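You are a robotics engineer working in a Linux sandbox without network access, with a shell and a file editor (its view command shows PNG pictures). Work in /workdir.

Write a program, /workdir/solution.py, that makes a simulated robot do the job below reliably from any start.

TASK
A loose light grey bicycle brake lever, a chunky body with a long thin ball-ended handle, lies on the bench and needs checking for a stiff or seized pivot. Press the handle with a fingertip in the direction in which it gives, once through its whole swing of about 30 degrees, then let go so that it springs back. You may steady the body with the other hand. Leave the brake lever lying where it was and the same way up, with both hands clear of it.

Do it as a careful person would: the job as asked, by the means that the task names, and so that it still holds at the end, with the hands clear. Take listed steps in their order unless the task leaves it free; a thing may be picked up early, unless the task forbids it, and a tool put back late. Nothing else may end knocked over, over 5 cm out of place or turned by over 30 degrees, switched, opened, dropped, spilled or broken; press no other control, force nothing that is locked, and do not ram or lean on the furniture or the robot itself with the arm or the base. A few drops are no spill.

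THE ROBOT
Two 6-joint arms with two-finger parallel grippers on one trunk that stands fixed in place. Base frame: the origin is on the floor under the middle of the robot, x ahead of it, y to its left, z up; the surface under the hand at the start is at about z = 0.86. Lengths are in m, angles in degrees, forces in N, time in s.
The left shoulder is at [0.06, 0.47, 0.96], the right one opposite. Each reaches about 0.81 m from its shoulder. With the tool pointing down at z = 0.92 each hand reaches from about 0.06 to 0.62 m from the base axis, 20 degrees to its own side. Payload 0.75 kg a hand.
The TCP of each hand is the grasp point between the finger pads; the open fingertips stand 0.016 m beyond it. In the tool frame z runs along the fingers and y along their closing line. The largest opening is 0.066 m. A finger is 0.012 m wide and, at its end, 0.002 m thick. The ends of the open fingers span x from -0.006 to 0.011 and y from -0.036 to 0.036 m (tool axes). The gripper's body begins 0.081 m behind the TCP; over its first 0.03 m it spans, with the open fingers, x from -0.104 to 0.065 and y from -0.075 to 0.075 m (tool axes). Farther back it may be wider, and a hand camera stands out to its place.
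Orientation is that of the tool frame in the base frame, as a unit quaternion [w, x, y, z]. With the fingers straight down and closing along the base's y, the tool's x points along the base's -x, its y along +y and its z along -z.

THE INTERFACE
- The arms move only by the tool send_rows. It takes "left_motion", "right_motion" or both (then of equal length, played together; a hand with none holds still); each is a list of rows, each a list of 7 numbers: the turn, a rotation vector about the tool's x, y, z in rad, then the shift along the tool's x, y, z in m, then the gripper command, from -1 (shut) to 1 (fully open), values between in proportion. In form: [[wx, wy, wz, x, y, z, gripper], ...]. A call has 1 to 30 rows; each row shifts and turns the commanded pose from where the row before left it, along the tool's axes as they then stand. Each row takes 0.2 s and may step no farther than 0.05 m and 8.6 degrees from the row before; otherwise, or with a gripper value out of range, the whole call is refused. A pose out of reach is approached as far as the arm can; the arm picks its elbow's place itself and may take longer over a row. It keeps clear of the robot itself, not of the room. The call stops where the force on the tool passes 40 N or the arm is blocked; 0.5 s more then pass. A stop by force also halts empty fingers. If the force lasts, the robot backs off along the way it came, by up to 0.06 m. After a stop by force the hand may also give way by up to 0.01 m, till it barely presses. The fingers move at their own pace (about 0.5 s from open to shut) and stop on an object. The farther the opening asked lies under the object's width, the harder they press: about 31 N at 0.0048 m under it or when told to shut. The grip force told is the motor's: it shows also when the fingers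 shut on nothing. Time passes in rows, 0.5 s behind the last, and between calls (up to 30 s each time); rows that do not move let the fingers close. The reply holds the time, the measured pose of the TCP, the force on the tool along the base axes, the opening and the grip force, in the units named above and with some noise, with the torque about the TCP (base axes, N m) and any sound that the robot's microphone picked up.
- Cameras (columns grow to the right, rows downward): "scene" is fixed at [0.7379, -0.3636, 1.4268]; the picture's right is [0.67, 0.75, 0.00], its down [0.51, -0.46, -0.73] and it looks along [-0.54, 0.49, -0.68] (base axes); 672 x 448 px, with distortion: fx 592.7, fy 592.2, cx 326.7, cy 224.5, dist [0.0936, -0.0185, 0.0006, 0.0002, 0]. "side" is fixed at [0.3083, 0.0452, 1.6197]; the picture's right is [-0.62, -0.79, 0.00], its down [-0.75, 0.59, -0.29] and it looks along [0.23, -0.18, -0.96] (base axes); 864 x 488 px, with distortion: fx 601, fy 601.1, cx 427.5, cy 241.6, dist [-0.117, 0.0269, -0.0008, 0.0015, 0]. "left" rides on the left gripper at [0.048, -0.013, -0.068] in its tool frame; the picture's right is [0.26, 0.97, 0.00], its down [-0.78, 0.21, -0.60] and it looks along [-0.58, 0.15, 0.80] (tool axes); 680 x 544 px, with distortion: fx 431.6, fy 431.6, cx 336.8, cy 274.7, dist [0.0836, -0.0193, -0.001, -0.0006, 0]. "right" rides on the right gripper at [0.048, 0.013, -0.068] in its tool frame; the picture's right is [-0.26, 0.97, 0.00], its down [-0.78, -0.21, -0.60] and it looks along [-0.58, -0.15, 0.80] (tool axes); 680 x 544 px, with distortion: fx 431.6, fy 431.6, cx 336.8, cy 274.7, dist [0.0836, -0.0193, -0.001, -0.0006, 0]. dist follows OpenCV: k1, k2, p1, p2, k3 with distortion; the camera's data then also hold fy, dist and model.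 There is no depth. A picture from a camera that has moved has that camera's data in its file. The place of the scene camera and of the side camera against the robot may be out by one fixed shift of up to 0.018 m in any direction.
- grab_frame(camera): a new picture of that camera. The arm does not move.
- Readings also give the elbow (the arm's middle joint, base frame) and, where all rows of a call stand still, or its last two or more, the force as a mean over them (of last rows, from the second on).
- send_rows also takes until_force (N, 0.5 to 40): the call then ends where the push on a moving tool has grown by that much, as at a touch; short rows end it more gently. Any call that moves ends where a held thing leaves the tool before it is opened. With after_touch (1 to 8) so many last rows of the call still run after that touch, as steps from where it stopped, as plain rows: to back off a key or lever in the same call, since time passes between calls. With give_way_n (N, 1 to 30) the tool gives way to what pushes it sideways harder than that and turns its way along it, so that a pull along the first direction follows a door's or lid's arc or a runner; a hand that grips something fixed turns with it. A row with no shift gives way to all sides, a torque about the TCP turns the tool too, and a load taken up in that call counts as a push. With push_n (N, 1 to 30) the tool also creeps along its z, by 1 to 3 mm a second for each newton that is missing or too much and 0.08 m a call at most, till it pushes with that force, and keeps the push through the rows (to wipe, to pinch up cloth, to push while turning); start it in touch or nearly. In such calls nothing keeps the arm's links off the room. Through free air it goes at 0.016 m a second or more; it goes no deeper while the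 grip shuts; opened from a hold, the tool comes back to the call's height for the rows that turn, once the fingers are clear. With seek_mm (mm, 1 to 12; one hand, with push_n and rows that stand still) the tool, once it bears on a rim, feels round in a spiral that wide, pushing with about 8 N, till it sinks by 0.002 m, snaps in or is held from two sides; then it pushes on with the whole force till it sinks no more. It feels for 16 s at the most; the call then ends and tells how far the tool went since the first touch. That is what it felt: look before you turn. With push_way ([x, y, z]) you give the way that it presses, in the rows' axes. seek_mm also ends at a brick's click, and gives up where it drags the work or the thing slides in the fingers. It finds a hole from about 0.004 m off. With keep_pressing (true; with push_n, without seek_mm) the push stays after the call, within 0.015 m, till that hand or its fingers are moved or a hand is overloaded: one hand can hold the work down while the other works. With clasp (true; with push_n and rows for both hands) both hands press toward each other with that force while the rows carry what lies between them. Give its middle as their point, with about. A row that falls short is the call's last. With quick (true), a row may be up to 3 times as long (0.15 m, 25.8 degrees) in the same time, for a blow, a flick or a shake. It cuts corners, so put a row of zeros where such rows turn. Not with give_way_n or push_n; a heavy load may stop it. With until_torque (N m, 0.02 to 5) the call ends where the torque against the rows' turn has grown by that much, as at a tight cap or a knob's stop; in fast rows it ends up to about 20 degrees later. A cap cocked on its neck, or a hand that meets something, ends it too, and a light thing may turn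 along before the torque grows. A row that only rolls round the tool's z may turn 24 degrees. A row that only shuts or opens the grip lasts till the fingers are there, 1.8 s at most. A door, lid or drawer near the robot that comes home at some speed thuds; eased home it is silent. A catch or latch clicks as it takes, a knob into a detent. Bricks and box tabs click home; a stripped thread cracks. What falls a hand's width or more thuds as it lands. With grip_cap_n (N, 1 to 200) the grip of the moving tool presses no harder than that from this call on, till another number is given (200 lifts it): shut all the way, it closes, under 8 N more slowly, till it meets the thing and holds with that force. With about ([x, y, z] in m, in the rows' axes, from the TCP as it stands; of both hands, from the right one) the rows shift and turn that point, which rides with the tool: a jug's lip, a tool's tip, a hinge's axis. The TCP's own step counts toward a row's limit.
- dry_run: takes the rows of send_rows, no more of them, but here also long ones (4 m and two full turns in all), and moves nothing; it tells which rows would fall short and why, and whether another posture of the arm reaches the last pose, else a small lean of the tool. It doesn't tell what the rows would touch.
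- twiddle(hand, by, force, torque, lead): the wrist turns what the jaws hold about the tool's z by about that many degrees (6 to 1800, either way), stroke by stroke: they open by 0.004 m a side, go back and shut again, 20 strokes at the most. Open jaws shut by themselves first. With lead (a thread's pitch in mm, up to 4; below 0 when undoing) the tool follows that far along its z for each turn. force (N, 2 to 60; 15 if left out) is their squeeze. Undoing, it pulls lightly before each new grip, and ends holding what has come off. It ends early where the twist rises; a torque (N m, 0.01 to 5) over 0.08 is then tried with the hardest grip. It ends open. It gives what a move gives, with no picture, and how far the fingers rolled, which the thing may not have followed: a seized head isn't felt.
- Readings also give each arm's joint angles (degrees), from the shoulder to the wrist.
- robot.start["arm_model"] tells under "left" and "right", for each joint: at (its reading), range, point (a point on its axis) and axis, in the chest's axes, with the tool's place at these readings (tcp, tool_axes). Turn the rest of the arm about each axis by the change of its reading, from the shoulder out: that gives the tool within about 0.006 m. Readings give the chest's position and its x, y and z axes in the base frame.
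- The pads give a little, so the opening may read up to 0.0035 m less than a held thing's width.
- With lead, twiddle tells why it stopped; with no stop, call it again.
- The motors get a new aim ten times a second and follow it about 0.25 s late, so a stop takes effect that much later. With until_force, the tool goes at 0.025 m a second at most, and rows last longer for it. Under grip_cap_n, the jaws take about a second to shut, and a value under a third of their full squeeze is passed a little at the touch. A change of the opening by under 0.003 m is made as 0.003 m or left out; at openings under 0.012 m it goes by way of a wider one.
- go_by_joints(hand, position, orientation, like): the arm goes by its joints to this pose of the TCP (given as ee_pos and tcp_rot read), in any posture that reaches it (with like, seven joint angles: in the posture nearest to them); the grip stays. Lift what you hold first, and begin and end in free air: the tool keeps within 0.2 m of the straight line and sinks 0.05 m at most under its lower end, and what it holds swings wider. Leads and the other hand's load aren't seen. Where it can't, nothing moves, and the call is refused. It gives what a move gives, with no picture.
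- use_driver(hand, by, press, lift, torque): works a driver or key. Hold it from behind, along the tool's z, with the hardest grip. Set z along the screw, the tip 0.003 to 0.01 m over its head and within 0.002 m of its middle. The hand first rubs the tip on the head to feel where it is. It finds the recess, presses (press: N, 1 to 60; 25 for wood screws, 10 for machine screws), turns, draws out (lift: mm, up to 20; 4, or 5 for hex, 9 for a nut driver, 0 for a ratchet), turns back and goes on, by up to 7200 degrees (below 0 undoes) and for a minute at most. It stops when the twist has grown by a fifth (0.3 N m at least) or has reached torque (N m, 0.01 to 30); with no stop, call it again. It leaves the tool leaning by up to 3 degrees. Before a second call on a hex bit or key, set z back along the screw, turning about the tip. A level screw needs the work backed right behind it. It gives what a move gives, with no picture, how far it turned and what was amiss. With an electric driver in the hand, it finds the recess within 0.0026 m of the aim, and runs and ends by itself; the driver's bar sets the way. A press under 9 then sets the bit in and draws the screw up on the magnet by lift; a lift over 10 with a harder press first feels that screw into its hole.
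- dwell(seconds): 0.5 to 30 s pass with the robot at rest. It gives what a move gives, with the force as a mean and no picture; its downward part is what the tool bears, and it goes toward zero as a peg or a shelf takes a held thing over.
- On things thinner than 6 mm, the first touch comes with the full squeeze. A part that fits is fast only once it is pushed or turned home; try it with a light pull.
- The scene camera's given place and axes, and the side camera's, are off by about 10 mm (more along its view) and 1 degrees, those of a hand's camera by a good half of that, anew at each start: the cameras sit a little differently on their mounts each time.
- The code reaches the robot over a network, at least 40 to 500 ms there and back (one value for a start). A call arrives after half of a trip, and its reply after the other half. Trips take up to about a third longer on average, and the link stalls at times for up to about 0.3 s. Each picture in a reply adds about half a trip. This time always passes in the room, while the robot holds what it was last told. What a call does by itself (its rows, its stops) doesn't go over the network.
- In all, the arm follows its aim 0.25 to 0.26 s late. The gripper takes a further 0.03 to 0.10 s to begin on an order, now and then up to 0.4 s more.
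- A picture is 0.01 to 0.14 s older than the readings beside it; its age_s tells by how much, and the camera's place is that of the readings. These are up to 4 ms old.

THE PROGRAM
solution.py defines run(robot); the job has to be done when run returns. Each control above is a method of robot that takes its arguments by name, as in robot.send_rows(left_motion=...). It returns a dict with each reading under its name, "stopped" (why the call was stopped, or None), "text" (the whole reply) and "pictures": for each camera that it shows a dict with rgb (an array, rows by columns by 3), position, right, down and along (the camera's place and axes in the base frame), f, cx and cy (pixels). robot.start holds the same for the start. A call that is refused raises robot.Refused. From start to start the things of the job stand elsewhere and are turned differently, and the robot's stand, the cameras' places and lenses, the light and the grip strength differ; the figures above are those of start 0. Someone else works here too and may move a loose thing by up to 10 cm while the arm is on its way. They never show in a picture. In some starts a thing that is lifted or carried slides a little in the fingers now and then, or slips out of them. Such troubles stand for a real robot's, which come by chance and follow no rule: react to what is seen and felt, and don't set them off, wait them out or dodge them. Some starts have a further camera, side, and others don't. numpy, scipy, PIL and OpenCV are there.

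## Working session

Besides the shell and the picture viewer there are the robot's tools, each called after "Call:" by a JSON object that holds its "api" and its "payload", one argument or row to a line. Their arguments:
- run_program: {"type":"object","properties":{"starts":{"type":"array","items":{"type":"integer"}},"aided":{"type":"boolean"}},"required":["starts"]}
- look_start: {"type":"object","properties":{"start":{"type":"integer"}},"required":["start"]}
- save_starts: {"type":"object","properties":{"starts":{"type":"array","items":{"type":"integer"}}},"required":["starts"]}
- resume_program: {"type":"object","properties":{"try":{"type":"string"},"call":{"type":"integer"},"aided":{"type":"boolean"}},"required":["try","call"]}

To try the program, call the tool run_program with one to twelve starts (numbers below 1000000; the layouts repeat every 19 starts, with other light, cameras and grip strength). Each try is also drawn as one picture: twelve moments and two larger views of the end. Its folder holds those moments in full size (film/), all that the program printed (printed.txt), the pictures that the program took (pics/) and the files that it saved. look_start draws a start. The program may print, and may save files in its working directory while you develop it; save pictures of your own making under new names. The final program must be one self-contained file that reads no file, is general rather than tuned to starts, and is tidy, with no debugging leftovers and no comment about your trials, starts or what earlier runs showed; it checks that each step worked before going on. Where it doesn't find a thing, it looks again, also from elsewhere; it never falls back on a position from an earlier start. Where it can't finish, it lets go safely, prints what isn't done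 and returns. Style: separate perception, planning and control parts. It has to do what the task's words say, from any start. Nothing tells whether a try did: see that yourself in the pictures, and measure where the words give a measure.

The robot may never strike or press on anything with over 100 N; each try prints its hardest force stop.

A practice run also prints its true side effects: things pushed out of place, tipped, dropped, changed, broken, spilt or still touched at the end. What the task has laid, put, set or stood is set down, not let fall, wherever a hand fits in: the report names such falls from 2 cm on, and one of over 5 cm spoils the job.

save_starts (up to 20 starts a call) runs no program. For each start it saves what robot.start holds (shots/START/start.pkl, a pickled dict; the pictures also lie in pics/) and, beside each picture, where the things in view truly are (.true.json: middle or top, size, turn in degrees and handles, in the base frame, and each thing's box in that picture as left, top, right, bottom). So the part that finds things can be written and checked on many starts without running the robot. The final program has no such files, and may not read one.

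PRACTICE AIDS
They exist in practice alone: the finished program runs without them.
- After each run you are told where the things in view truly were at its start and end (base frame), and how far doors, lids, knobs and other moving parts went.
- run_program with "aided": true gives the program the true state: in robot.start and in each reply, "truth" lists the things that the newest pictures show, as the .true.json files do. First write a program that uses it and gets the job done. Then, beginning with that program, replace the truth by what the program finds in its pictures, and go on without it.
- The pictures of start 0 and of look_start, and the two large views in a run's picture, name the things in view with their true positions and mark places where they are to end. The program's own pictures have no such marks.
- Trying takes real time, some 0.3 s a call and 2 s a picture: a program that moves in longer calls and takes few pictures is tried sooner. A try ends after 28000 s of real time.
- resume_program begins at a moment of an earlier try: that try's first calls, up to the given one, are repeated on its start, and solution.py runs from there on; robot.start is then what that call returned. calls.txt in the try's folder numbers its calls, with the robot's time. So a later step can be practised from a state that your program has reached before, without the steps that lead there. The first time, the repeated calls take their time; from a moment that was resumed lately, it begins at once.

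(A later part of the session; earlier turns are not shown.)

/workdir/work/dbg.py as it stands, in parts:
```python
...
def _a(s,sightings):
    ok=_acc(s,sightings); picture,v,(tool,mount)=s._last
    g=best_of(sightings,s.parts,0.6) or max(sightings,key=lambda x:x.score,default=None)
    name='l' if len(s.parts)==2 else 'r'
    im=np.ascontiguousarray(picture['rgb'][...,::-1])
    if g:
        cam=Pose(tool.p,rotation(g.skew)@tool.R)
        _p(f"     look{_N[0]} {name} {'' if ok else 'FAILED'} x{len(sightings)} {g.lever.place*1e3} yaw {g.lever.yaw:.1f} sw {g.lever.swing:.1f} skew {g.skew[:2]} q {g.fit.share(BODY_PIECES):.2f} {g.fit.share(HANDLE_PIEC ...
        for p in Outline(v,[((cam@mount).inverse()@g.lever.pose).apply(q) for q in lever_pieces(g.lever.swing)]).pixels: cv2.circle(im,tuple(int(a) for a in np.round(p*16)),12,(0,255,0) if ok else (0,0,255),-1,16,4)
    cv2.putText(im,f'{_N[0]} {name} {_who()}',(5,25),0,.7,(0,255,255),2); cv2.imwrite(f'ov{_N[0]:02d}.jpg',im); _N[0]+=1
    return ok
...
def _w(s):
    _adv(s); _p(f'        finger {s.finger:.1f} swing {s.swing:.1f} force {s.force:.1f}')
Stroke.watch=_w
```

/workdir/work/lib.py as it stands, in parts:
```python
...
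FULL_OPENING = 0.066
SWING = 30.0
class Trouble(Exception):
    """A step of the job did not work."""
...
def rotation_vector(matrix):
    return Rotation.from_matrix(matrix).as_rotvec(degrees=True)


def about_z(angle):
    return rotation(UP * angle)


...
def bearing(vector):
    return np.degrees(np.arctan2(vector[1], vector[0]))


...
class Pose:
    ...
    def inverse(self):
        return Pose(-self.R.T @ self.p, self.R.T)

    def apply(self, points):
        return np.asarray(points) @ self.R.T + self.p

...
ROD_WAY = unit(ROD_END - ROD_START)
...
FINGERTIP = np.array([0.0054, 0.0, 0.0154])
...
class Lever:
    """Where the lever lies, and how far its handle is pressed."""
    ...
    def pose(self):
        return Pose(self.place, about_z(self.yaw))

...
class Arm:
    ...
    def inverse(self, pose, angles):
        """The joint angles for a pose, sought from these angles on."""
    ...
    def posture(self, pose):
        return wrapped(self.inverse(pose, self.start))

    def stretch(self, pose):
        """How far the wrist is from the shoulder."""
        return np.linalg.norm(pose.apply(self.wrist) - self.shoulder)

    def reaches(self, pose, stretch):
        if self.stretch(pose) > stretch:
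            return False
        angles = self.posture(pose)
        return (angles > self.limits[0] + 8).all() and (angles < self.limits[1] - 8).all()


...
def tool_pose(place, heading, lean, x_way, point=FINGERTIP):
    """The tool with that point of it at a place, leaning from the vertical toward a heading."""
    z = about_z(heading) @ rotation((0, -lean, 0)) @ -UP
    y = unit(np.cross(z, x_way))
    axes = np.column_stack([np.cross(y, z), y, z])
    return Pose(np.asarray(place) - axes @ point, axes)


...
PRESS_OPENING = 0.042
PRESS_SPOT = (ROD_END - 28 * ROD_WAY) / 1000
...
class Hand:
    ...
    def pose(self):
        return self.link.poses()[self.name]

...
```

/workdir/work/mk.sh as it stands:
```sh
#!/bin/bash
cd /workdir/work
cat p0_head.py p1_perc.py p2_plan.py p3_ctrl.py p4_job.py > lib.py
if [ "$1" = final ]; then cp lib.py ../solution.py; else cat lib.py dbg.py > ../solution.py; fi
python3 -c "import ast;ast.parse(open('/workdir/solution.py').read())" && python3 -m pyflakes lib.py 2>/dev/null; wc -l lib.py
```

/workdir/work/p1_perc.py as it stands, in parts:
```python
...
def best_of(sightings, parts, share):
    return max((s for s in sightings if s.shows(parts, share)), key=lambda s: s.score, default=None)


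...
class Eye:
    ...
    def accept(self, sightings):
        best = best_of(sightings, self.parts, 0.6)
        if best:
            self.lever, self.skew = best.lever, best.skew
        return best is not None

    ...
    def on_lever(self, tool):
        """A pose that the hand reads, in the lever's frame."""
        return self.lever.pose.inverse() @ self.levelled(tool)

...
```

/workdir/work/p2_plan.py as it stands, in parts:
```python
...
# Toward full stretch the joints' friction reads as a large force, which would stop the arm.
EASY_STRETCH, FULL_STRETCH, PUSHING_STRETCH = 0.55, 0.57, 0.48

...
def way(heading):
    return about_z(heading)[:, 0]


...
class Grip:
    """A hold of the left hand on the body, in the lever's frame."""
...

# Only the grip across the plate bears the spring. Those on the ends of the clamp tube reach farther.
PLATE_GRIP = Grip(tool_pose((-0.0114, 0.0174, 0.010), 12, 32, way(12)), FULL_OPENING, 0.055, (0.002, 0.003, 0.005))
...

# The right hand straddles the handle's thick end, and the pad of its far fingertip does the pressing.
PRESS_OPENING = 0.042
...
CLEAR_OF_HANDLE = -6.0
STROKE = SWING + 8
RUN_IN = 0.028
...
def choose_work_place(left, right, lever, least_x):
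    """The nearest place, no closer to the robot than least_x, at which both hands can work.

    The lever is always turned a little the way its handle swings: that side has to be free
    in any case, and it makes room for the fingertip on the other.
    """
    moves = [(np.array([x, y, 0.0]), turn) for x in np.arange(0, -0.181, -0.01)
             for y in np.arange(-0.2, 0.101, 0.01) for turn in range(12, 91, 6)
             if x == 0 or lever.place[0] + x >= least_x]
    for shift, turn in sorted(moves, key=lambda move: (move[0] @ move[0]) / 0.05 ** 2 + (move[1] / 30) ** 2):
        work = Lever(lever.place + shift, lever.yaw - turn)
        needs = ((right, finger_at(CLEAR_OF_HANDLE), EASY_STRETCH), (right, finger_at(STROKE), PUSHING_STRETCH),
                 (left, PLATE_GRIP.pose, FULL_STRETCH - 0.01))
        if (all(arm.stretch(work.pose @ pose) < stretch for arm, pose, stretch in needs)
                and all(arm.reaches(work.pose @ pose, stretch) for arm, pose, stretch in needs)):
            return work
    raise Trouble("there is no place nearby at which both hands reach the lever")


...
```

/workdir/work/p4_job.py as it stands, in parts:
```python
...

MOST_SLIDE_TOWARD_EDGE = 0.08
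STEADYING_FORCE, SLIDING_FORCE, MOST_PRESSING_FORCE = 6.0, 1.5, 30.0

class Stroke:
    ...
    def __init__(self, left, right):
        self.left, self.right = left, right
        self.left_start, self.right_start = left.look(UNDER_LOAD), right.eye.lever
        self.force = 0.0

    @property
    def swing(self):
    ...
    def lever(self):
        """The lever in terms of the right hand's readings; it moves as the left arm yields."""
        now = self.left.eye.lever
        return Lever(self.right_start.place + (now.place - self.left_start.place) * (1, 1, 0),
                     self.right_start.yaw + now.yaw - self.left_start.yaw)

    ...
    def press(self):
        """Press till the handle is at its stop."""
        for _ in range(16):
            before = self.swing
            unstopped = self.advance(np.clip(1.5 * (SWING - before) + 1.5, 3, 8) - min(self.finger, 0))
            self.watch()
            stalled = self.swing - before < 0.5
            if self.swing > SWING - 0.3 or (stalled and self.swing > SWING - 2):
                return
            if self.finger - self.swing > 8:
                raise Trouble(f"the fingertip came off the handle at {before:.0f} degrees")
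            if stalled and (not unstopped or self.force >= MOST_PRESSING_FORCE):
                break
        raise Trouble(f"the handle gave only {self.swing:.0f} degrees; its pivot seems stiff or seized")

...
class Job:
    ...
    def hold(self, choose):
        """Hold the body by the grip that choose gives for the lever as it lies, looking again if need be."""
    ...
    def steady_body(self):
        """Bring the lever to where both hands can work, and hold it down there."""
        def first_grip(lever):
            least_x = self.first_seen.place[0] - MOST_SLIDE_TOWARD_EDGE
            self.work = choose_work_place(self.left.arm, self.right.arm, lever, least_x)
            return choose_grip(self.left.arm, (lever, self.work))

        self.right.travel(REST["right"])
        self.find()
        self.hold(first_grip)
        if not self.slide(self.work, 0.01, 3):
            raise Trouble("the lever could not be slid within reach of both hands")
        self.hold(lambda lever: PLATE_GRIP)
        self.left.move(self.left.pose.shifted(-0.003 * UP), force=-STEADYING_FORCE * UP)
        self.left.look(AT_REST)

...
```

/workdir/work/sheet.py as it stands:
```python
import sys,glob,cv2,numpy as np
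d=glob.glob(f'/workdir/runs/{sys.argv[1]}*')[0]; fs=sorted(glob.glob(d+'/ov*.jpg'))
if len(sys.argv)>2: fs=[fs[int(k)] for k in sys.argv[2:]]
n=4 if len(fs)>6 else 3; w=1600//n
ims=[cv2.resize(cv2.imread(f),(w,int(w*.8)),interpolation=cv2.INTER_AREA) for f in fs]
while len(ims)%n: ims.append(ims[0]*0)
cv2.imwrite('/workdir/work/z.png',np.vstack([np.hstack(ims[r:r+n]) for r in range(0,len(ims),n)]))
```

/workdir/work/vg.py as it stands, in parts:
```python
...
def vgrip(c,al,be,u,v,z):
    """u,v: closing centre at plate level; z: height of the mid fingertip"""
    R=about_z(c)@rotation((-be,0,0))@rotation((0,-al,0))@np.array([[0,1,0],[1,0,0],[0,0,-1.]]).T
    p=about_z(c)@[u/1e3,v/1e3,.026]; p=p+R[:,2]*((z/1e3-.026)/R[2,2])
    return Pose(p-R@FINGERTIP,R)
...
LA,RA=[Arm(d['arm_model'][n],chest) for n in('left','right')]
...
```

```bash
cd /workdir/work; cat > vg2.py <<'EOF'
from vg import *
import lib
print(LA.wrist*1e3)
for al,be,hd,ln in((12,0,80,31),(12,0,100,31),(12,0,100,37),(12,-8,100,35)):
    G=vgrip(-35,al,be,-11.5,29.5,13)
    PP=tool_pose(PRESS_SPOT,hd,ln,-ROD_WAY,point=(FINGERTIP[0],PRESS_OPENING/2-.0058,0))
    F=lambda s:Pose(np.zeros(3),about_z(-s))@PP
    print(al,be,hd,ln,'overhang',np.degrees(np.arcsin(PP.R[2,1])).round())
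    for c in [(.48,0),(.38,.05),(.48,.05),(.38,0),(.53,.15),(.38,.1),(.53,.1),(.43,.05),(.48,.15),(.53,0)]:
        lv=Lever(np.array([c[0]+.004,c[1]-.021,.86]),0.)
        moves=[(np.array([x,y,0.]),t) for x in np.arange(0,-.081,-.01) for y in np.arange(-.2,.201,.01) for t in range(12,91,6)]
        for sh,t in sorted(moves,key=lambda m:(m[0]@m[0])/.05**2+(m[1]/30)**2):
            w=Lever(lv.place+sh,-t)
            needs=((RA,F(-6),.55),(RA,F(42),.50),(LA,G,.555))
            if all(a.stretch(w.pose@p)<s for a,p,s in needs) and all(a.reaches(w.pose@p,s) for a,p,s in needs):
                print('  ',c,sh[:2]*1e3,-t,[round(a.stretch(w.pose@p),3) for a,p,s in needs],LA.posture(w.pose@G).round(),RA.posture(w.pose@F(42)).round()); break
        else: print('  ',c,'none')
EOF
python3 vg2.py
```

```text
[  -0.    -0.  -199.7]
12 0 80 31 overhang 30.0
   (0.48, 0) [-50.  30.] -12 [np.float64(0.542), np.float64(0.432), np.float64(0.553)] [ 49.  42.  60.  -0.  66. -88.] [ 47.  20. 100. -21.  32. 142.]
   (0.38, 0.05) [0. 0.] -12 [np.float64(0.514), np.float64(0.416), np.float64(0.507)] [ 52.  32.  78.  -1.  59. -85.] [ 55.  17. 104. -27.  34. 153.]
   (0.48, 0.05) [-30.   0.] -18 [np.float64(0.55), np.float64(0.455), np.float64(0.554)] [ 45.  42.  59.   2.  67. -98.] [ 50.  24.  94. -25.  38. 152.]
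   (0.38, 0) [0. 0.] -12 [np.float64(0.485), np.float64(0.378), np.float64(0.546)] [ 55.  40.  63.  -2.  65. -81.] [ 50.  11. 114. -26.  29. 149.]
   (0.53, 0.15) [-80. -70.] -24 [np.float64(0.55), np.float64(0.478), np.float64(0.538)] [  42.   38.   66.    4.   64. -108.] [ 55.  28.  87. -29.  45. 163.]
   (0.38, 0.1) [0. 0.] -12 [np.float64(0.546), np.float64(0.457), np.float64(0.47)] [ 48.  25.  90.  -0.  54. -89.] [ 58.  24.  93. -26.  39. 155.]
   (0.53, 0.1) [-80. -20.] -24 [np.float64(0.55), np.float64(0.478), np.float64(0.538)] [  42.   38.   66.    4.   64. -108.] [ 55.  28.  87. -29.  45. 163.]
   (0.43, 0.05) [  0. -10.] -12 [np.float64(0.547), np.float64(0.439), np.float64(0.545)] [ 48.  40.  63.  -0.  65. -89.] [ 48.  21.  98. -21.  33. 143.]
   (0.48, 0.15) [-50. -50.] -24 [np.float64(0.547), np.float64(0.484), np.float64(0.51)] [  42.   33.   76.    4.   60. -109.] [ 58.  29.  85. -30.  47. 167.]
   (0.53, 0) [-80.  50.] -18 [np.float64(0.55), np.float64(0.455), np.float64(0.554)] [ 45.  42.  59.   2.  67. -98.] [ 50.  24.  94. -25.  38. 152.]
12 0 100 31 overhang 25.0
   (0.48, 0) [-60.  30.] -18 [np.float64(0.539), np.float64(0.411), np.float64(0.549)] [ 49.  41.  61.   1.  66. -94.] [ 47.  16. 106.  -7.  27. 137.]
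   (0.38, 0.05) [0. 0.] -12 [np.float64(0.539), np.float64(0.407), np.float64(0.507)] [ 52.  32.  78.  -1.  59. -85.] [ 50.  15. 107.  -4.  27. 132.]
   (0.48, 0.05) [-40.   0.] -24 [np.float64(0.544), np.float64(0.433), np.float64(0.551)] [  45.   42.   60.    3.   66. -105.] [ 49.  20. 100. -15.  31. 151.]
   (0.38, 0) [0. 0.] -12 [np.float64(0.512), np.float64(0.372), np.float64(0.546)] [ 55.  40.  63.  -2.  65. -81.] [ 45.  10. 116.   2.  24. 122.]
   (0.53, 0.15) [-80. -70.] -30 [np.float64(0.549), np.float64(0.461), np.float64(0.542)] [  42.   39.   64.    5.   65. -115.] [ 54.  25.  92. -22.  37. 165.]
   (0.38, 0.1) [-10. -20.] -12 [np.float64(0.549), np.float64(0.424), np.float64(0.478)] [ 50.  26.  87.  -1.  55. -86.] [ 54.  18. 103.  -8.  29. 139.]
   (0.53, 0.1) [-80. -20.] -30 [np.float64(0.549), np.float64(0.461), np.float64(0.542)] [  42.   39.   64.    5.   65. -115.] [ 54.  25.  92. -22.  37. 165.]
   (0.43, 0.05) [-10.   0.] -18 [np.float64(0.549), np.float64(0.425), np.float64(0.534)] [ 48.  38.  67.   1.  63. -96.] [ 49.  19. 102.  -9.  29. 140.]
   (0.48, 0.15) [-30. -70.] -30 [np.float64(0.549), np.float64(0.461), np.float64(0.542)] [  42.   39.   64.    5.   65. -115.] [ 54.  25.  92. -22.  37. 165.]
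   (0.53, 0) [-80.  70.] -30 [np.float64(0.543), np.float64(0.453), np.float64(0.549)] [  43.   41.   61.    5.   67. -114.] [ 53.  23.  94. -22.  36. 165.]
12 0 100 37 overhang 31.0
   (0.48, 0) [-40.  40.] -18 [np.float64(0.55), np.float64(0.412), np.float64(0.555)] [ 47.  42.  59.   1.  67. -97.] [ 46.  18. 106. -10.  20. 136.]
   (0.38, 0.05) [0. 0.] -12 [np.float64(0.528), np.float64(0.387), np.float64(0.507)] [ 52.  32.  78.  -1.  59. -85.] [ 50.  14. 112.  -8.  17. 132.]
   (0.48, 0.05) [-40. -10.] -18 [np.float64(0.55), np.float64(0.412), np.float64(0.555)] [ 47.  42.  59.   1.  67. -97.] [ 46.  18. 106. -10.  20. 136.]
   (0.38, 0) [0. 0.] -12 [np.float64(0.502), np.float64(0.352), np.float64(0.546)] [ 55.  40.  63.  -2.  65. -81.] [ 44.   9. 120.   4.  14. 117.]
   (0.53, 0.15) [-60. -40.] -48 [np.float64(0.513), np.float64(0.499), np.float64(0.554)] [  37.   42.   59.    9.   70. -138.] [  63.   33.   80.  -39.   49. -164.]
   (0.38, 0.1) [-10. -10.] -12 [np.float64(0.544), np.float64(0.412), np.float64(0.471)] [ 49.  25.  89.  -1.  54. -87.] [ 55.  18. 106. -15.  20. 143.]
   (0.53, 0.1) [-80. -40.] -24 [np.float64(0.545), np.float64(0.428), np.float64(0.551)] [  44.   42.   60.    3.   67. -106.] [ 50.  21. 101. -24.  24. 157.]
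   (0.43, 0.05) [-20. -10.] -12 [np.float64(0.548), np.float64(0.4), np.float64(0.533)] [ 50.  37.  68.  -1.  63. -87.] [ 46.  16. 109.   1.  18. 120.]
   (0.48, 0.15) [-40. -20.] -42 [np.float64(0.52), np.float64(0.492), np.float64(0.513)] [  37.   33.   75.    9.   62. -133.] [  65.   32.   83.  -39.   46. -167.]
   (0.53, 0) [-80.  60.] -24 [np.float64(0.545), np.float64(0.428), np.float64(0.551)] [  44.   42.   60.    3.   67. -106.] [ 50.  21. 101. -24.  24. 157.]
12 -8 100 35 overhang 29.0
   (0.48, 0) [-50.  30.] -18 [np.float64(0.54), np.float64(0.405), np.float64(0.553)] [ 51.  42.  59.  -8.  66. -90.] [ 46.  16. 107.  -9.  22. 136.]
   (0.38, 0.05) [0. 0.] -12 [np.float64(0.532), np.float64(0.394), np.float64(0.509)] [ 55.  33.  77. -11.  60. -78.] [ 50.  15. 110.  -6.  20. 132.]
   (0.48, 0.05) [-30.   0.] -24 [np.float64(0.544), np.float64(0.427), np.float64(0.551)] [  47.   42.   60.   -6.   65. -100.] [ 49.  20. 102. -20.  26. 153.]
   (0.38, 0) [0. 0.] -12 [np.float64(0.505), np.float64(0.358), np.float64(0.549)] [ 58.  41.  61. -11.  67. -77.] [ 44.   9. 119.   3.  17. 119.]
   (0.53, 0.15) [-50. -50.] -48 [np.float64(0.52), np.float64(0.499), np.float64(0.548)] [  39.   41.   62.    3.   63. -136.] [  61.   33.   80.  -36.   49. -167.]
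   (0.38, 0.1) [-10. -10.] -12 [np.float64(0.548), np.float64(0.418), np.float64(0.472)] [ 53.  26.  89. -11.  55. -79.] [ 55.  19. 104. -12.  23. 141.]
   (0.53, 0.1) [-60. -30.] -30 [np.float64(0.55), np.float64(0.453), np.float64(0.552)] [  44.   42.   60.   -3.   64. -111.] [ 52.  24.  95. -26.  31. 165.]
   (0.43, 0.05) [0. 0.] -18 [np.float64(0.55), np.float64(0.419), np.float64(0.538)] [ 50.  39.  66.  -8.  63. -91.] [ 48.  19. 104. -11.  23. 139.]
   (0.48, 0.15) [-60. -50.] -24 [np.float64(0.548), np.float64(0.448), np.float64(0.496)] [  46.   30.   81.   -6.   55. -101.] [ 56.  23.  96. -25.  30. 164.]
   (0.53, 0) [-80.  50.] -24 [np.float64(0.544), np.float64(0.427), np.float64(0.551)] [  47.   42.   60.   -6.   65. -100.] [ 49.  20. 102. -20.  26. 153.]
```

```bash
cd /workdir/work; python3 - <<'EOF'
import re
s=open('p2_plan.py').read()
old=s[s.index("# Only the grip across the plate"):s.index("# The right hand straddles")]
new='''# The pads alone cannot bear the spring, so the steadying grip works like a spanner: the side of one
# finger bears on the end of the clamp tube, that of the other on the cable eye at the wing's tip.
STEADYING_GRIP = Grip(tool_pose((0.0098, 0.0292, 0.013), -35, 12, way(55)), FULL_OPENING, 0.060, (0.0015, 0.002, 0.003))
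# Grips for sliding the lever about; those across the plate and on the tube's ends reach farther.
GRIPS = (Grip(tool_pose((-0.0114, 0.0174, 0.010), 12, 32, way(12)), FULL_OPENING, 0.055, (0.002, 0.003, 0.005)),
         Grip(tool_pose((-0.033, 0.0196, 0.009), -9, 34, way(-9)), 0.060, 0.0375, (0.004, 0.005, 0.005)),
         Grip(tool_pose((-0.033, 0.0196, 0.013), -32, 38, way(-9)), 0.054, 0.0385, (0.004, 0.004, 0.004)))

'''
s=s.replace(old,new).replace("(left, PLATE_GRIP.pose, FULL_STRETCH - 0.01)","(left, STEADYING_GRIP.pose, EASY_STRETCH + 0.005)").replace("0.55, 0.57, 0.48","0.55, 0.57, 0.49").replace("STROKE = SWING + 8","STROKE = SWING + 12")
open('p2_plan.py','w').write(s)
s=open('p4_job.py').read()
s=s.replace("self.hold(lambda lever: PLATE_GRIP)","self.hold(lambda lever: STEADYING_GRIP)").replace("6.0, 1.5, 30.0","3.0, 1.5, 30.0")
s=s.replace('''            if self.finger - self.swing > 8:''','''            if self.slip > MOST_SLIP:
                raise Trouble(f"the body turned in the left hand at {self.swing:.0f} degrees")
            if self.finger - self.swing > 8:''')
s=s.replace('''        self.force = 0.0

''','''        self.held, self.force = left.on_lever, 0.0

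    @property
    def slip(self):
        """How far the body has turned in the left hand."""
        return rotation_vector(self.left.on_lever.R @ self.held.R.T)[2]

''',1).replace("MOST_SLIDE_TOWARD_EDGE = 0.08","MOST_SLIDE_TOWARD_EDGE = 0.08\nMOST_SLIP = 16.0")
open('p4_job.py','w').write(s)
s=open('p1_perc.py').read()
s=s.replace("best_of(sightings, self.parts, 0.6)","best_of(sightings, self.parts, 0.45)")
open('p1_perc.py','w').write(s)
s=open('dbg.py').read()
s=s.replace("s.parts,0.6)","s.parts,0.45)").replace("force {s.force:.1f}')","force {s.force:.1f} slip {s.slip:.1f}')")
s=s.replace("tip {(g.lever.pose.inverse()@cam).apply(FINGERTIP)*1e3} T","tip {(g.lever.pose.inverse()@cam).apply(FINGERTIP)*1e3} c {bearing((g.lever.pose.inverse()@cam).R[:,1]):.1f} T")
open('dbg.py','w').write(s)
EOF
./mk.sh; python3 -c "
from vg import *
G=vgrip(-35,12,0,-11.5,29.5,13); print(G.apply(FINGERTIP)*1e3,G.R*10); G=STEADYING_GRIP.pose; print(G.apply(FINGERTIP)*1e3,G.R*10)"
```

```text
1089 lib.py
[ 9.8 29.2 13. ] [[ 5.7  8.   1.7]
 [ 8.2 -5.6 -1.2]
 [ 0.   2.1 -9.8]]
[ 9.8 29.2 13. ] [[ 5.7  8.   1.7]
 [ 8.2 -5.6 -1.2]
 [ 0.   2.1 -9.8]]
```

Call:
{"api": "run_program", "payload": {
  "starts": [1],
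  "aided": true
}}

```text
start 1: the program ran to its end; ended at 133 s after 94 calls; force stops 0; side effects: none; picture: runs/015_start1/film.png
truly, at the start (base frame, m): brake lever arm middle [0.449, -0.008, 0.903], turned to -0.0 degrees (shut 0.0, open 30.0); brake lever middle [0.38, 0.05, 0.882], turned -90.0 degrees; spanner middle [0.53, 0.22, 0.864], turned -96.0 degrees; sanding block middle [0.54, -0.23, 0.875], turned -170.0 degrees; scooter wheel middle [0.61, 0.0, 0.885], turned -180.0 degrees; hex key middle [0.61, 0.26, 0.862], turned -110.0 degrees; right bench drawer middle [0.424, -0.25, 0.723], slid to 0.0 (shut 0.0, open 0.34); hub nut middle [0.67, 0.145, 0.944], turned 180.0 degrees; wheel hub middle [0.67, 0.145, 0.909], turned 180.0 degrees; nut middle [0.59, 0.32, 0.864], turned -140.0 degrees; nut middle [0.59, 0.355, 0.864], turned -160.0 degrees; sponge middle [0.68, -0.24, 0.876]; nut middle [0.59, 0.39, 0.864], turned -180.0 degrees; cross screwdriver middle [0.51, 0.46, 0.875], turned -85.0 degrees; grease tin middle [0.67, 0.36, 0.874], turned -180.0 degrees; short mudguard middle [0.34, -0.55, 0.886], turned -92.0 degrees
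truly, at the end (base frame, m): brake lever arm middle [0.447, -0.009, 0.903], turned to -0.0 degrees (shut 0.0, open 30.0); brake lever middle [0.378, 0.049, 0.882], turned -90.0 degrees; sanding block middle [0.54, -0.23, 0.875], turned -170.0 degrees; spanner middle [0.53, 0.22, 0.864], turned -96.0 degrees; short mudguard middle [0.34, -0.55, 0.886], turned -92.0 degrees; hex key middle [0.61, 0.26, 0.862], turned -110.0 degrees; nut middle [0.59, 0.32, 0.864], turned -140.0 degrees; right bench drawer middle [0.424, -0.25, 0.723], slid to 0.0 (shut 0.0, open 0.34); cross screwdriver middle [0.51, 0.46, 0.875], turned -85.0 degrees; nut middle [0.59, 0.355, 0.864], turned -160.0 degrees; nut middle [0.59, 0.39, 0.864], turned -180.0 degrees; hub nut middle [0.67, 0.145, 0.944], turned 180.0 degrees; sponge middle [0.68, -0.24, 0.876]; wheel hub middle [0.67, 0.145, 0.909], turned 180.0 degrees; grease tin middle [0.67, 0.36, 0.874], turned -180.0 degrees; scooter wheel middle [0.61, 0.0, 0.885], turned -180.0 degrees
truly, parts that move: brake lever arm turns from 0 (shut) to 30 (open) degrees: -0 at the start, -0 to 30 on the way, -0 at the end; right bench drawer slides from 0 (shut) to 340 (open) mm: 0 at the start, 0 to 0 on the way, 0 at the end; gauge needle turns from 0 (shut) to 240 (open) degrees: -0 at the start, -0 to -0 on the way, -0 at the end
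The handle gave 30 degrees.
trouble: the left hand's camera lost sight of the lever
trouble: the left hand's camera lost sight of the lever
Not done: checking the handle: the left hand's camera lost sight of the lever
trouble: the left hand's camera lost sight of the lever
```

```bash
cd /workdir/work; cat > lg.sh <<'EOF'
#!/bin/bash
# compact log: lg.sh run [from] [to]
f=$(ls -d /workdir/runs/$1* | head -1)/log.txt
sed -e 's/play \[[^]]*\] //' -e 's/skew \[[^]]*\] //' -e 's/ mq [0-9.]*//' -e 's/  */ /g' -e 's/\[ /[/g' $f | cut -c1-190 | sed -n "${2:-1},${3:-999}p"
EOF
chmod +x lg.sh; ./lg.sh 015 14 80; python3 sheet.py 015 7 8 9 10 15 17 19 20 21 22 23 24
```

```text
t27 l slide<steady_body err [1.6 3. 1.5] 0.6 wd 0.465 F [7. -16. -2.] ff 1.5 w 53.6 
 look5 l x1 [377.9 26. 860.5] yaw -10.6 sw 0.0 q 0.87 1.00 n339 tip [-14.6 15.6 8.1] c -78.0 T (-0.0, [0.387, 0.05, 0.882], -102.0, 0)
 fingers l 65.5 0.2 
t32 l back_out<back_off<hold<steady_body err [-1.2 0.1 4.2] 0.4 wd 0.473 F [2. -1. -8.] ff 0.0 w 65.5 
t36 l move<take<hold<steady_body err [1.8 0. 0.8] 0.4 wd 0.516 F [-10. 12. -2.] ff 0.0 w 65.5 
 look6 l x1 [384.1 24.7 861.7] yaw -10.1 sw 0.0 q 0.82 0.89 n431 tip [0.7 34.9 79.3] c -35.1 T (-0.0, [0.387, 0.05, 0.882], -102.0, 0)
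t38 l move<steer<close_in<take<hold<stea err [-1.7 1.3 -0.5] 0.4 wd 0.501 F [2. -1. 5.] ff 0.0 w 65.5 
 look7 l x1 [383.9 23.8 861.8] yaw -10.7 sw 0.0 q 0.78 0.82 n349 tip [2.6 34.4 39.7] c -34.3 T (-0.0, [0.387, 0.05, 0.882], -102.0, 0)
t40 l move<steer<close_in<take<hold<stea err [-0.4 0.9 -1.5] 0.5 wd 0.506 F [-12. 14. -2.] ff 0.0 w 65.5 
 look8 l x1 [383.9 23.7 861.5] yaw -10.8 sw 0.0 q 0.81 0.84 n360 tip [3.9 33.3 39.1] c -34.8 T (-0.0, [0.387, 0.05, 0.882], -102.0, 0)
t42 l move<steer<close_in<take<hold<stea err [1.4 1.2 -1.2] 0.3 wd 0.505 F [0. -2. 5.] ff 0.0 w 65.5 
 look9 l x1 [383.3 24.9 862.9] yaw -9.8 sw 0.0 q 0.71 0.89 n332 tip [11.2 29. 10.2] c -35.4 T (-0.0, [0.387, 0.05, 0.882], -102.0, 0)
t43 l move<steer<close_in<take<hold<stea err [1.2 -0.1 4.4] 0.4 wd 0.501 F [15. -16. -2.] ff 0.0 w 65.5 
 look10 l x1 [383.1 25.2 863.4] yaw -9.8 sw 0.0 q 0.75 0.83 n358 tip [10.7 29.1 16.9] c -35.4 T (-0.0, [0.387, 0.05, 0.882], -102.0, 0)
t44 l move<steer<close_in<take<hold<stea err [0.4 -0.4 0.2] 0.5 wd 0.499 F [2. -1. 6.] ff 0.0 w 65.5 
 look11 l x1 [382.9 25.2 863.1] yaw -9.6 sw 0.0 q 0.78 0.85 n372 tip [10.1 29. 13.3] c -35.0 T (-0.0, [0.387, 0.05, 0.882], -102.0, 0)
 fingers l 56.2 32.4 
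 look12 l x1 [384.9 24.7 862.9] yaw -7.5 sw 0.0 q 0.77 0.98 n348 tip [8.8 28.5 12.6] c -37.0 T (-0.0, [0.388, 0.05, 0.882], -100.0, 0)
t49 l move<steady_body err [0.2 -0.1 2.7] 0.1 wd 0.499 F [5. -6. 17.] ff 3.0 w 56.2 
 look13 l x1 [385.1 24.6 862.8] yaw -7.4 sw 0.0 q 0.78 0.98 n350 tip [8.8 28.4 12.5] c -37.1 T (-0.0, [0.388, 0.05, 0.882], -100.0, 0)
t54 r travel<set_fingertip<press_handle err [-0.5 0.6 1.1] 0.2 wd 0.535 F [-17. -13. -4.] ff 0.0 w 42.2 
 look14 r x9 [382. 35.3 854.3] yaw -9.8 sw 0.0 q 0.00 0.91 n167 tip [110.6 -72.9 102.7] c 68.3 T (-0.0, [0.388, 0.05, 0.882], -100.0, 0)
t57 r move<steer<close_in<set_fingertip< err [-0.2 -0.7 -0.5] 0.5 wd 0.515 F [3. 0. 6.] ff 0.0 w 42.2 
 look15 r x1 [380.3 37.2 856.7] yaw -9.8 sw 0.0 q 0.00 0.79 n190 tip [106.1 -70.3 49.9] c 67.3 T (-0.0, [0.388, 0.05, 0.882], -100.0, 0)
t59 r move<steer<close_in<set_fingertip< err [3.7 2.5 3.1] 0.9 wd 0.525 F [-14. -14. 0.] ff 0.0 w 42.2 
 look16 r x1 [380.3 38.1 856.6] yaw -10.0 sw 0.0 q 0.00 0.83 n273 tip [108.9 -50.7 32.3] c 67.9 T (-0.0, [0.388, 0.05, 0.882], -100.0, 0)
t61 r move<steer<close_in<set_fingertip< err [-0.9 -0.9 -3.7] 0.5 wd 0.522 F [16. 14. -4.] ff 0.0 w 42.2 
 look17 r x1 [379.8 37.9 856.9] yaw -10.1 sw 0.0 q 0.00 0.84 n286 tip [104.6 -54.4 24.9] c 67.8 T (-0.0, [0.388, 0.05, 0.882], -100.0, 0)
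 look18 l x1 [385.2 24.7 862.8] yaw -7.3 sw 1.1 q 0.78 1.00 n351 tip [8.9 28.4 12.4] c -37.2 T (-0.0, [0.388, 0.05, 0.882], -100.0, 0)
t65 r advance<press<press_handle err [-0.7 2.2 4. ] 0.8 wd 0.481 F [17. 17. -2.] ff 0.0 w 42.5 oF [-4. 5. 10.] [-0.06, -0.13, -0.48] 0.0562 
 look19 l x1 [383. 23.5 863. ] yaw -9.3 sw 7.7 q 0.77 0.94 n344 tip [8.9 28.3 12.2] c -37.3 T (6.5, [0.387, 0.048, 0.882], -102.0, 0)
 finger 4.6 swing 7.7 force 0.8 slip 0.1
t68 r advance<press<press_handle err [-0.6 2.8 6. ] 1.3 wd 0.462 F [17. 16. -2.] ff 0.8 w 42.9 oF [-4. 4. 10.] [0.07, -0.1, -0.68] 0.0562 
 look20 l x1 [380.9 22. 863. ] yaw -10.2 sw 12.6 q 0.78 0.86 n346 tip [9. 28.3 12.1] c -37.3 T (12.0, [0.385, 0.047, 0.882], -103.0, 0)
 finger 10.1 swing 12.6 force 1.9 slip 0.1
t70 r advance<press<press_handle err [-2.6 1.6 5.7] 1.0 wd 0.445 F [18. 19. -2.] ff 1.9 w 42.9 oF [-4. 2. 11.] [0.07, -0.09, -0.96] 0.0559 
 look21 l x1 [377.9 19.9 863.4] yaw -11.2 sw 18.4 q 0.77 0.87 n342 tip [9.2 27.9 11.7] c -37.1 T (18.1, [0.382, 0.045, 0.882], -104.0, 1)
 finger 16.2 swing 18.4 force 1.6 slip 0.1
t73 r advance<press<press_handle err [-0.6 1.6 8.5] 1.4 wd 0.429 F [18. 18. -3.] ff 1.6 w 43.3 oF [-5. 0. 11.] [0.09, -0.16, -1.15] 0.0559 
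 look22 l x1 [375.4 18.1 863.5] yaw -12.2 sw 22.7 q 0.79 0.76 n345 tip [9.2 28. 11.8] c -37.0 T (23.6, [0.38, 0.043, 0.883], -105.0, 1)
 finger 21.9 swing 22.7 force 2.5 slip 0.2
t75 r advance<press<press_handle err [-0.4 2. 8.1] 1.7 wd 0.417 F [19. 18. -4.] ff 2.5 w 43.3 oF [-6. -2. 11.] [0.03, -0.19, -1.34] 0.0559 
 look23 l x1 [371.8 15.2 864. ] yaw -13.2 sw 26.8 q 0.79 0.68 n334 tip [9.1 27.8 11.8] c -36.8 T (28.3, [0.377, 0.04, 0.883], -106.0, 2)
 finger 27.1 swing 26.8 force 3.5 slip 0.2
t77 r advance<press<press_handle err [1.5 1.2 7.5] 1.2 wd 0.410 F [20. 19. -5.] ff 3.5 w 43.7 oF [-7. -4. 12.] [-0.1, -0.21, -1.74] 0.0559 ['heard: thud']
 look24 l x1 [367. 12.3 864.4] yaw -14.7 sw 28.2 q 0.80 0.65 n334 tip [9.1 27.6 11.7] c -36.6 T (30.0, [0.373, 0.037, 0.883], -107.0, 3)
 finger 28.8 swing 28.2 force 5.4 slip 0.3
t80 r advance<press<press_handle err [-2.5 0.3 5. ] 0.7 wd 0.403 F [18. 17. -4.] ff 5.4 w 43.3 oF [-8. 0. 8.] [-0.47, -0.29, -1.31] 0.0599 
 look25 l x1 [357.8 14. 863.7] yaw -21.2 sw 25.4 q 0.76 0.70 n311 tip [15.1 32.2 9.6] c -30.0 T (26.0, [0.366, 0.038, 0.883], -113.0, 4)
 finger 23.7 swing 25.4 force 4.5 slip 7.4
t82 r advance<press<press_handle err [1.8 -2.4 5.2] 0.8 wd 0.398 F [18. 11. -8.] ff 4.5 w 43.7 oF [-9. -2. 9.] [-0.55, -0.45, -1.76] 0.0596 
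 look26 l x1 [354.9 13. 863.5] yaw -23.0 sw 29.6 q 0.78 0.71 n322 tip [15.2 32.5 9.7] c -30.0 T (30.0, [0.363, 0.038, 0.883], -115.0, 4)
 finger 27.7 swing 29.6 force 6.3 slip 7.5
t84 r advance<press<press_handle err [4.1 -0.9 4.8] 0.8 wd 0.398 F [15. 0. 2.] ff 6.3 w 44.0 oF [-9. -2. 9.] [-0.35, -0.32, -1.97] 0.0596 
 look27 l x1 [353.8 12.7 863.7] yaw -23.7 sw 29.6 q 0.77 0.72 n323 tip [15.2 32.5 9.7] c -30.0 T (30.0, [0.363, 0.037, 0.883], -116.0, 4)
 finger 27.7 swing 29.6 force 9.6 slip 7.6
t86 r advance<let_go<press_handle err [1.3 -5.9 2.6] 0.9 wd 0.409 F [-2. -8. 4.] ff 3.3 w 43.3 oF [-4. -10. 14.] [0.65, -0.13, -1.35] 0.0596 
 look28 l x1 [354.4 12.7 863.8] yaw -22.1 sw 15.0 q 0.79 0.74 n318 tip [15.3 32.3 9.4] c -30.0 T (14.8, [0.362, 0.037, 0.883], -114.0, 4)
 finger 11.8 swing 15.0 force 3.3 slip 7.5
t89 r advance<let_go<press_handle err [0.3 -1.8 2.5] 1.0 wd 0.447 F [-8. -9. -0.] ff 0.0 w 42.5 oF [-4. -9. 12.] [0.37, -0.04, -0.66] 0.0592 
 look29 l x1 [358.3 13. 864.1] yaw -18.7 sw 1.3 q 0.75 0.91 n323 tip [15.7 32. 8.8] c -30.4 T (0.6, [0.365, 0.037, 0.884], -111.0, 4)
 finger -0.7 swing 1.3 force 0.0 slip 6.9
t91 r advance<let_go<press_handle err [-2.1 -1.4 0.5] 0.3 wd 0.460 F [-6. -5. 3.] ff 0.0 w 42.2 oF [-7. 4. 6.] [-0.7, -0.69, -0.16] 0.0433 
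 look30 l FAILED x1 [364.7 18.7 870.2] yaw -16.2 sw -11.3 q 0.21 0.26 n76 tip [20.4 36.2 -0.3] c -30.4 T (-0.0, [0.371, 0.038, 0.889], -87.0, 18)
 look31 l FAILED x9 [353.3 14.4 864.2] yaw -17.3 sw -24.1 q 0.21 0.35 n83 tip [28.3 44.9 5.4] c -29.5 T (-0.0, [0.371, 0.038, 0.889], -87.0, 18)
TROUBLE the left hand's camera lost sight of the lever
t94 r back_out<back_off<press_handle err [-2.1 -2.3 1.1] 0.2 wd 0.465 F [0. 0. -9.] ff 0.0 w 42.2 
```

View /workdir/work/z.png

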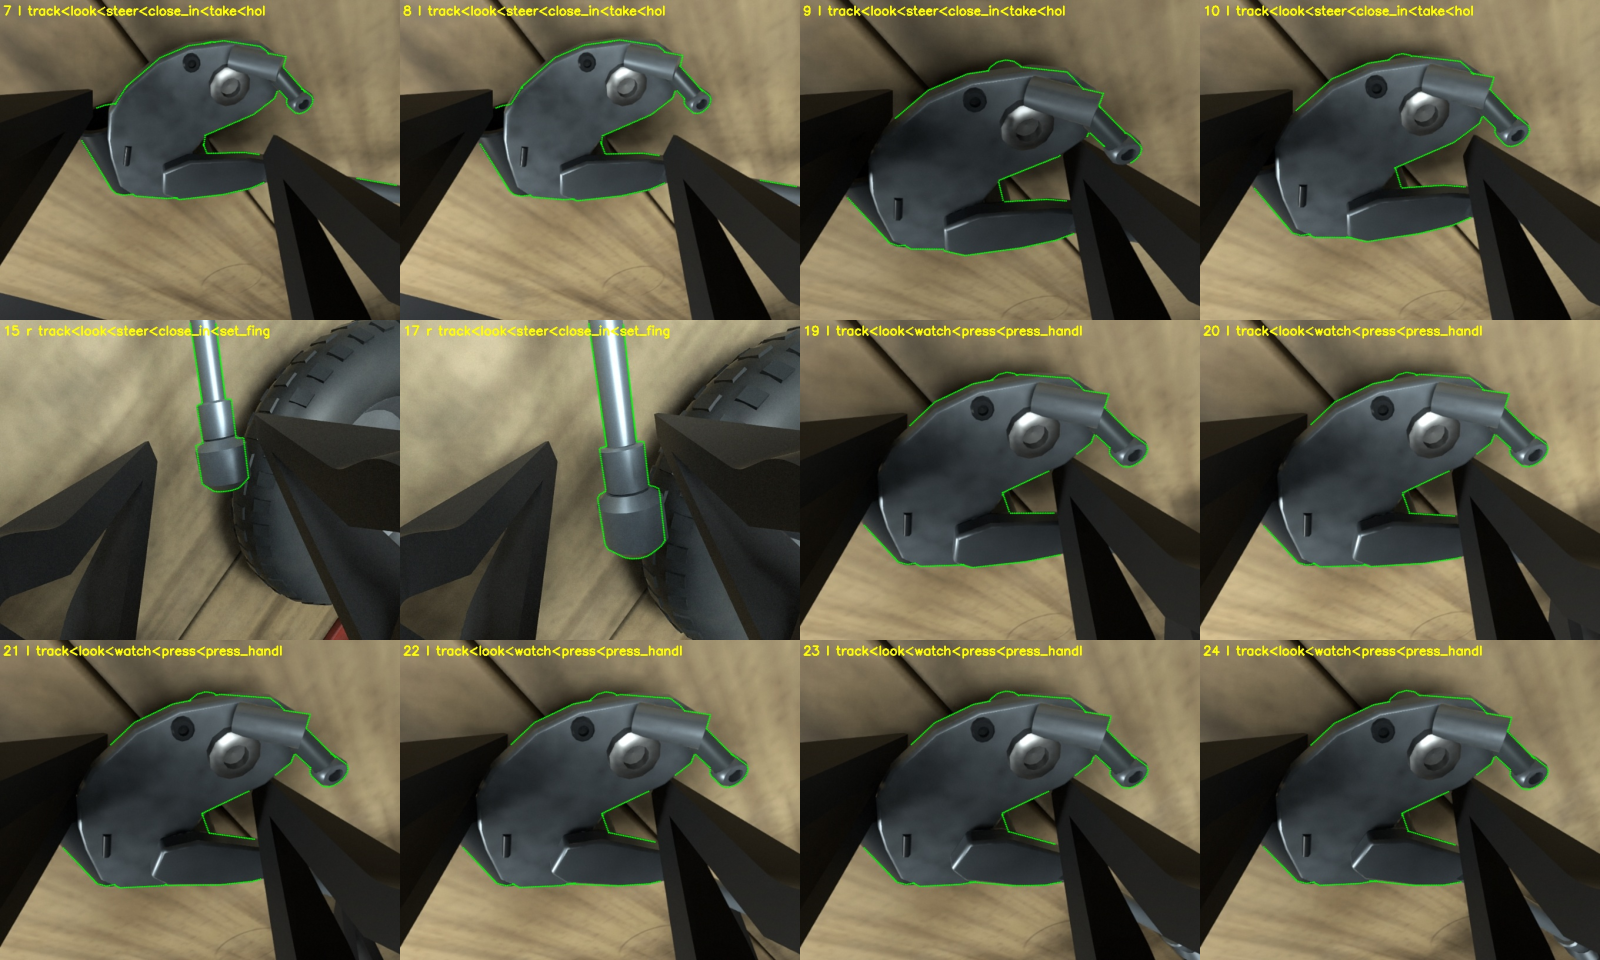

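```bash
cd /workdir/work; python3 sheet.py 015 18 24 25 27 29 30; ./lg.sh 015 80 100
```

```text
t94 r back_out<back_off<press_handle err [-2.1 -2.3 1.1] 0.2 wd 0.465 F [0. 0. -9.] ff 0.0 w 42.2 
 look32 l FAILED x1 [364.9 18.6 869.8] yaw -16.6 sw -12.7 q 0.23 0.28 n84 tip [20.1 36.5 0.2] c -30.2 T (-0.0, [0.371, 0.038, 0.889], -87.0, 18)
 look33 l FAILED x9 [353.8 14.6 864.6] yaw -17.1 sw -24.5 q 0.25 0.33 n87 tip [28.1 44.4 5. ] c -29.5 T (-0.0, [0.371, 0.038, 0.889], -87.0, 18)
TROUBLE the left hand's camera lost sight of the lever
t98 r travel<withdraw<put_back err [-2.4 -0.7 4.5] 1.2 wd 0.369 F [12. 9. 2.] ff 0.0 w 42.2 
 fingers l 65.1 0.0 
t103 l back_out<back_off<hold<put_back err [2.9 0.9 0.8] 0.2 wd 0.513 F [0. -2. -8.] ff 0.0 w 65.9 
t107 l move<take<hold<put_back err [0.4 -1. 0.8] 0.4 wd 0.484 F [8. -19. -1.] ff 0.0 w 65.9 
 look34 l FAILED x1 [363.3 12.5 853.2] yaw -11.0 sw 1.3 q 0.26 0.17 n84 tip [-27.7 16.5 85.9] c -85.9 T (-0.0, [0.366, 0.04, 0.882], -87.0, 0)
 look35 l FAILED x9 [364. 12.1 852.8] yaw -9.6 sw 1.3 q 0.28 0.18 n88 tip [-28. 17.5 86.5] c -87.3 T (-0.0, [0.366, 0.04, 0.882], -87.0, 0)
TROUBLE the left hand's camera lost sight of the lever
t110 l travel<find<hold<put_back err [0.4 0.6 1.9] 0.7 wd 0.465 F [6. -18. 1.] ff 0.0 w 65.9 
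 look36 l x4 [363. 13.6 859.4] yaw 3.4 sw 0.0 q 0.96 1.00 n369 tip [-4.5 1.4 126.7] c -122.7 T (-0.0, [0.366, 0.04, 0.882], -87.0, 0)
t115 l move<take<hold<put_back err [-1.7 -2. -0.7] 0.3 wd 0.521 F [-6. 18. -3.] ff 0.0 w 65.9 
 look37 l x1 [363.1 14.7 855.3] yaw 3.7 sw 0.0 q 0.94 0.91 n362 tip [-27.9 12.5 77.3] c -78.4 T (-0.0, [0.366, 0.04, 0.882], -87.0, 0)
t117 l move<steer<close_in<take<hold<put_ err [0.7 0.7 -1.3] 0.7 wd 0.507 F [-0. -3. 6.] ff 0.0 w 65.9 
 look38 l x1 [362.6 15.7 858.3] yaw 3.7 sw -0.0 q 0.89 0.91 n319 tip [-25.6 14. 29.2] c -78.5 T (-0.0, [0.366, 0.04, 0.882], -87.0, 0)
t119 l move<steer<close_in<take<hold<put_ err [0.8 0.1 -0.2] 0.3 wd 0.501 F [0. -3. 6.] ff 0.0 w 65.9 
 look39 l x1 [363. 15.8 858.8] yaw 3.8 sw -0.0 q 0.83 1.00 n385 tip [-11.7 17.1 9.1] c -78.2 T (-0.0, [0.366, 0.04, 0.882], -87.0, 0)
 fingers l 55.9 32.9 
 look40 l x1 [363.3 16. 858.8] yaw 3.6 sw -0.0 q 0.85 0.99 n379 tip [-11.7 17.4 7.9] c -78.1 T (-0.0, [0.366, 0.04, 0.882], -88.0, 0)
```

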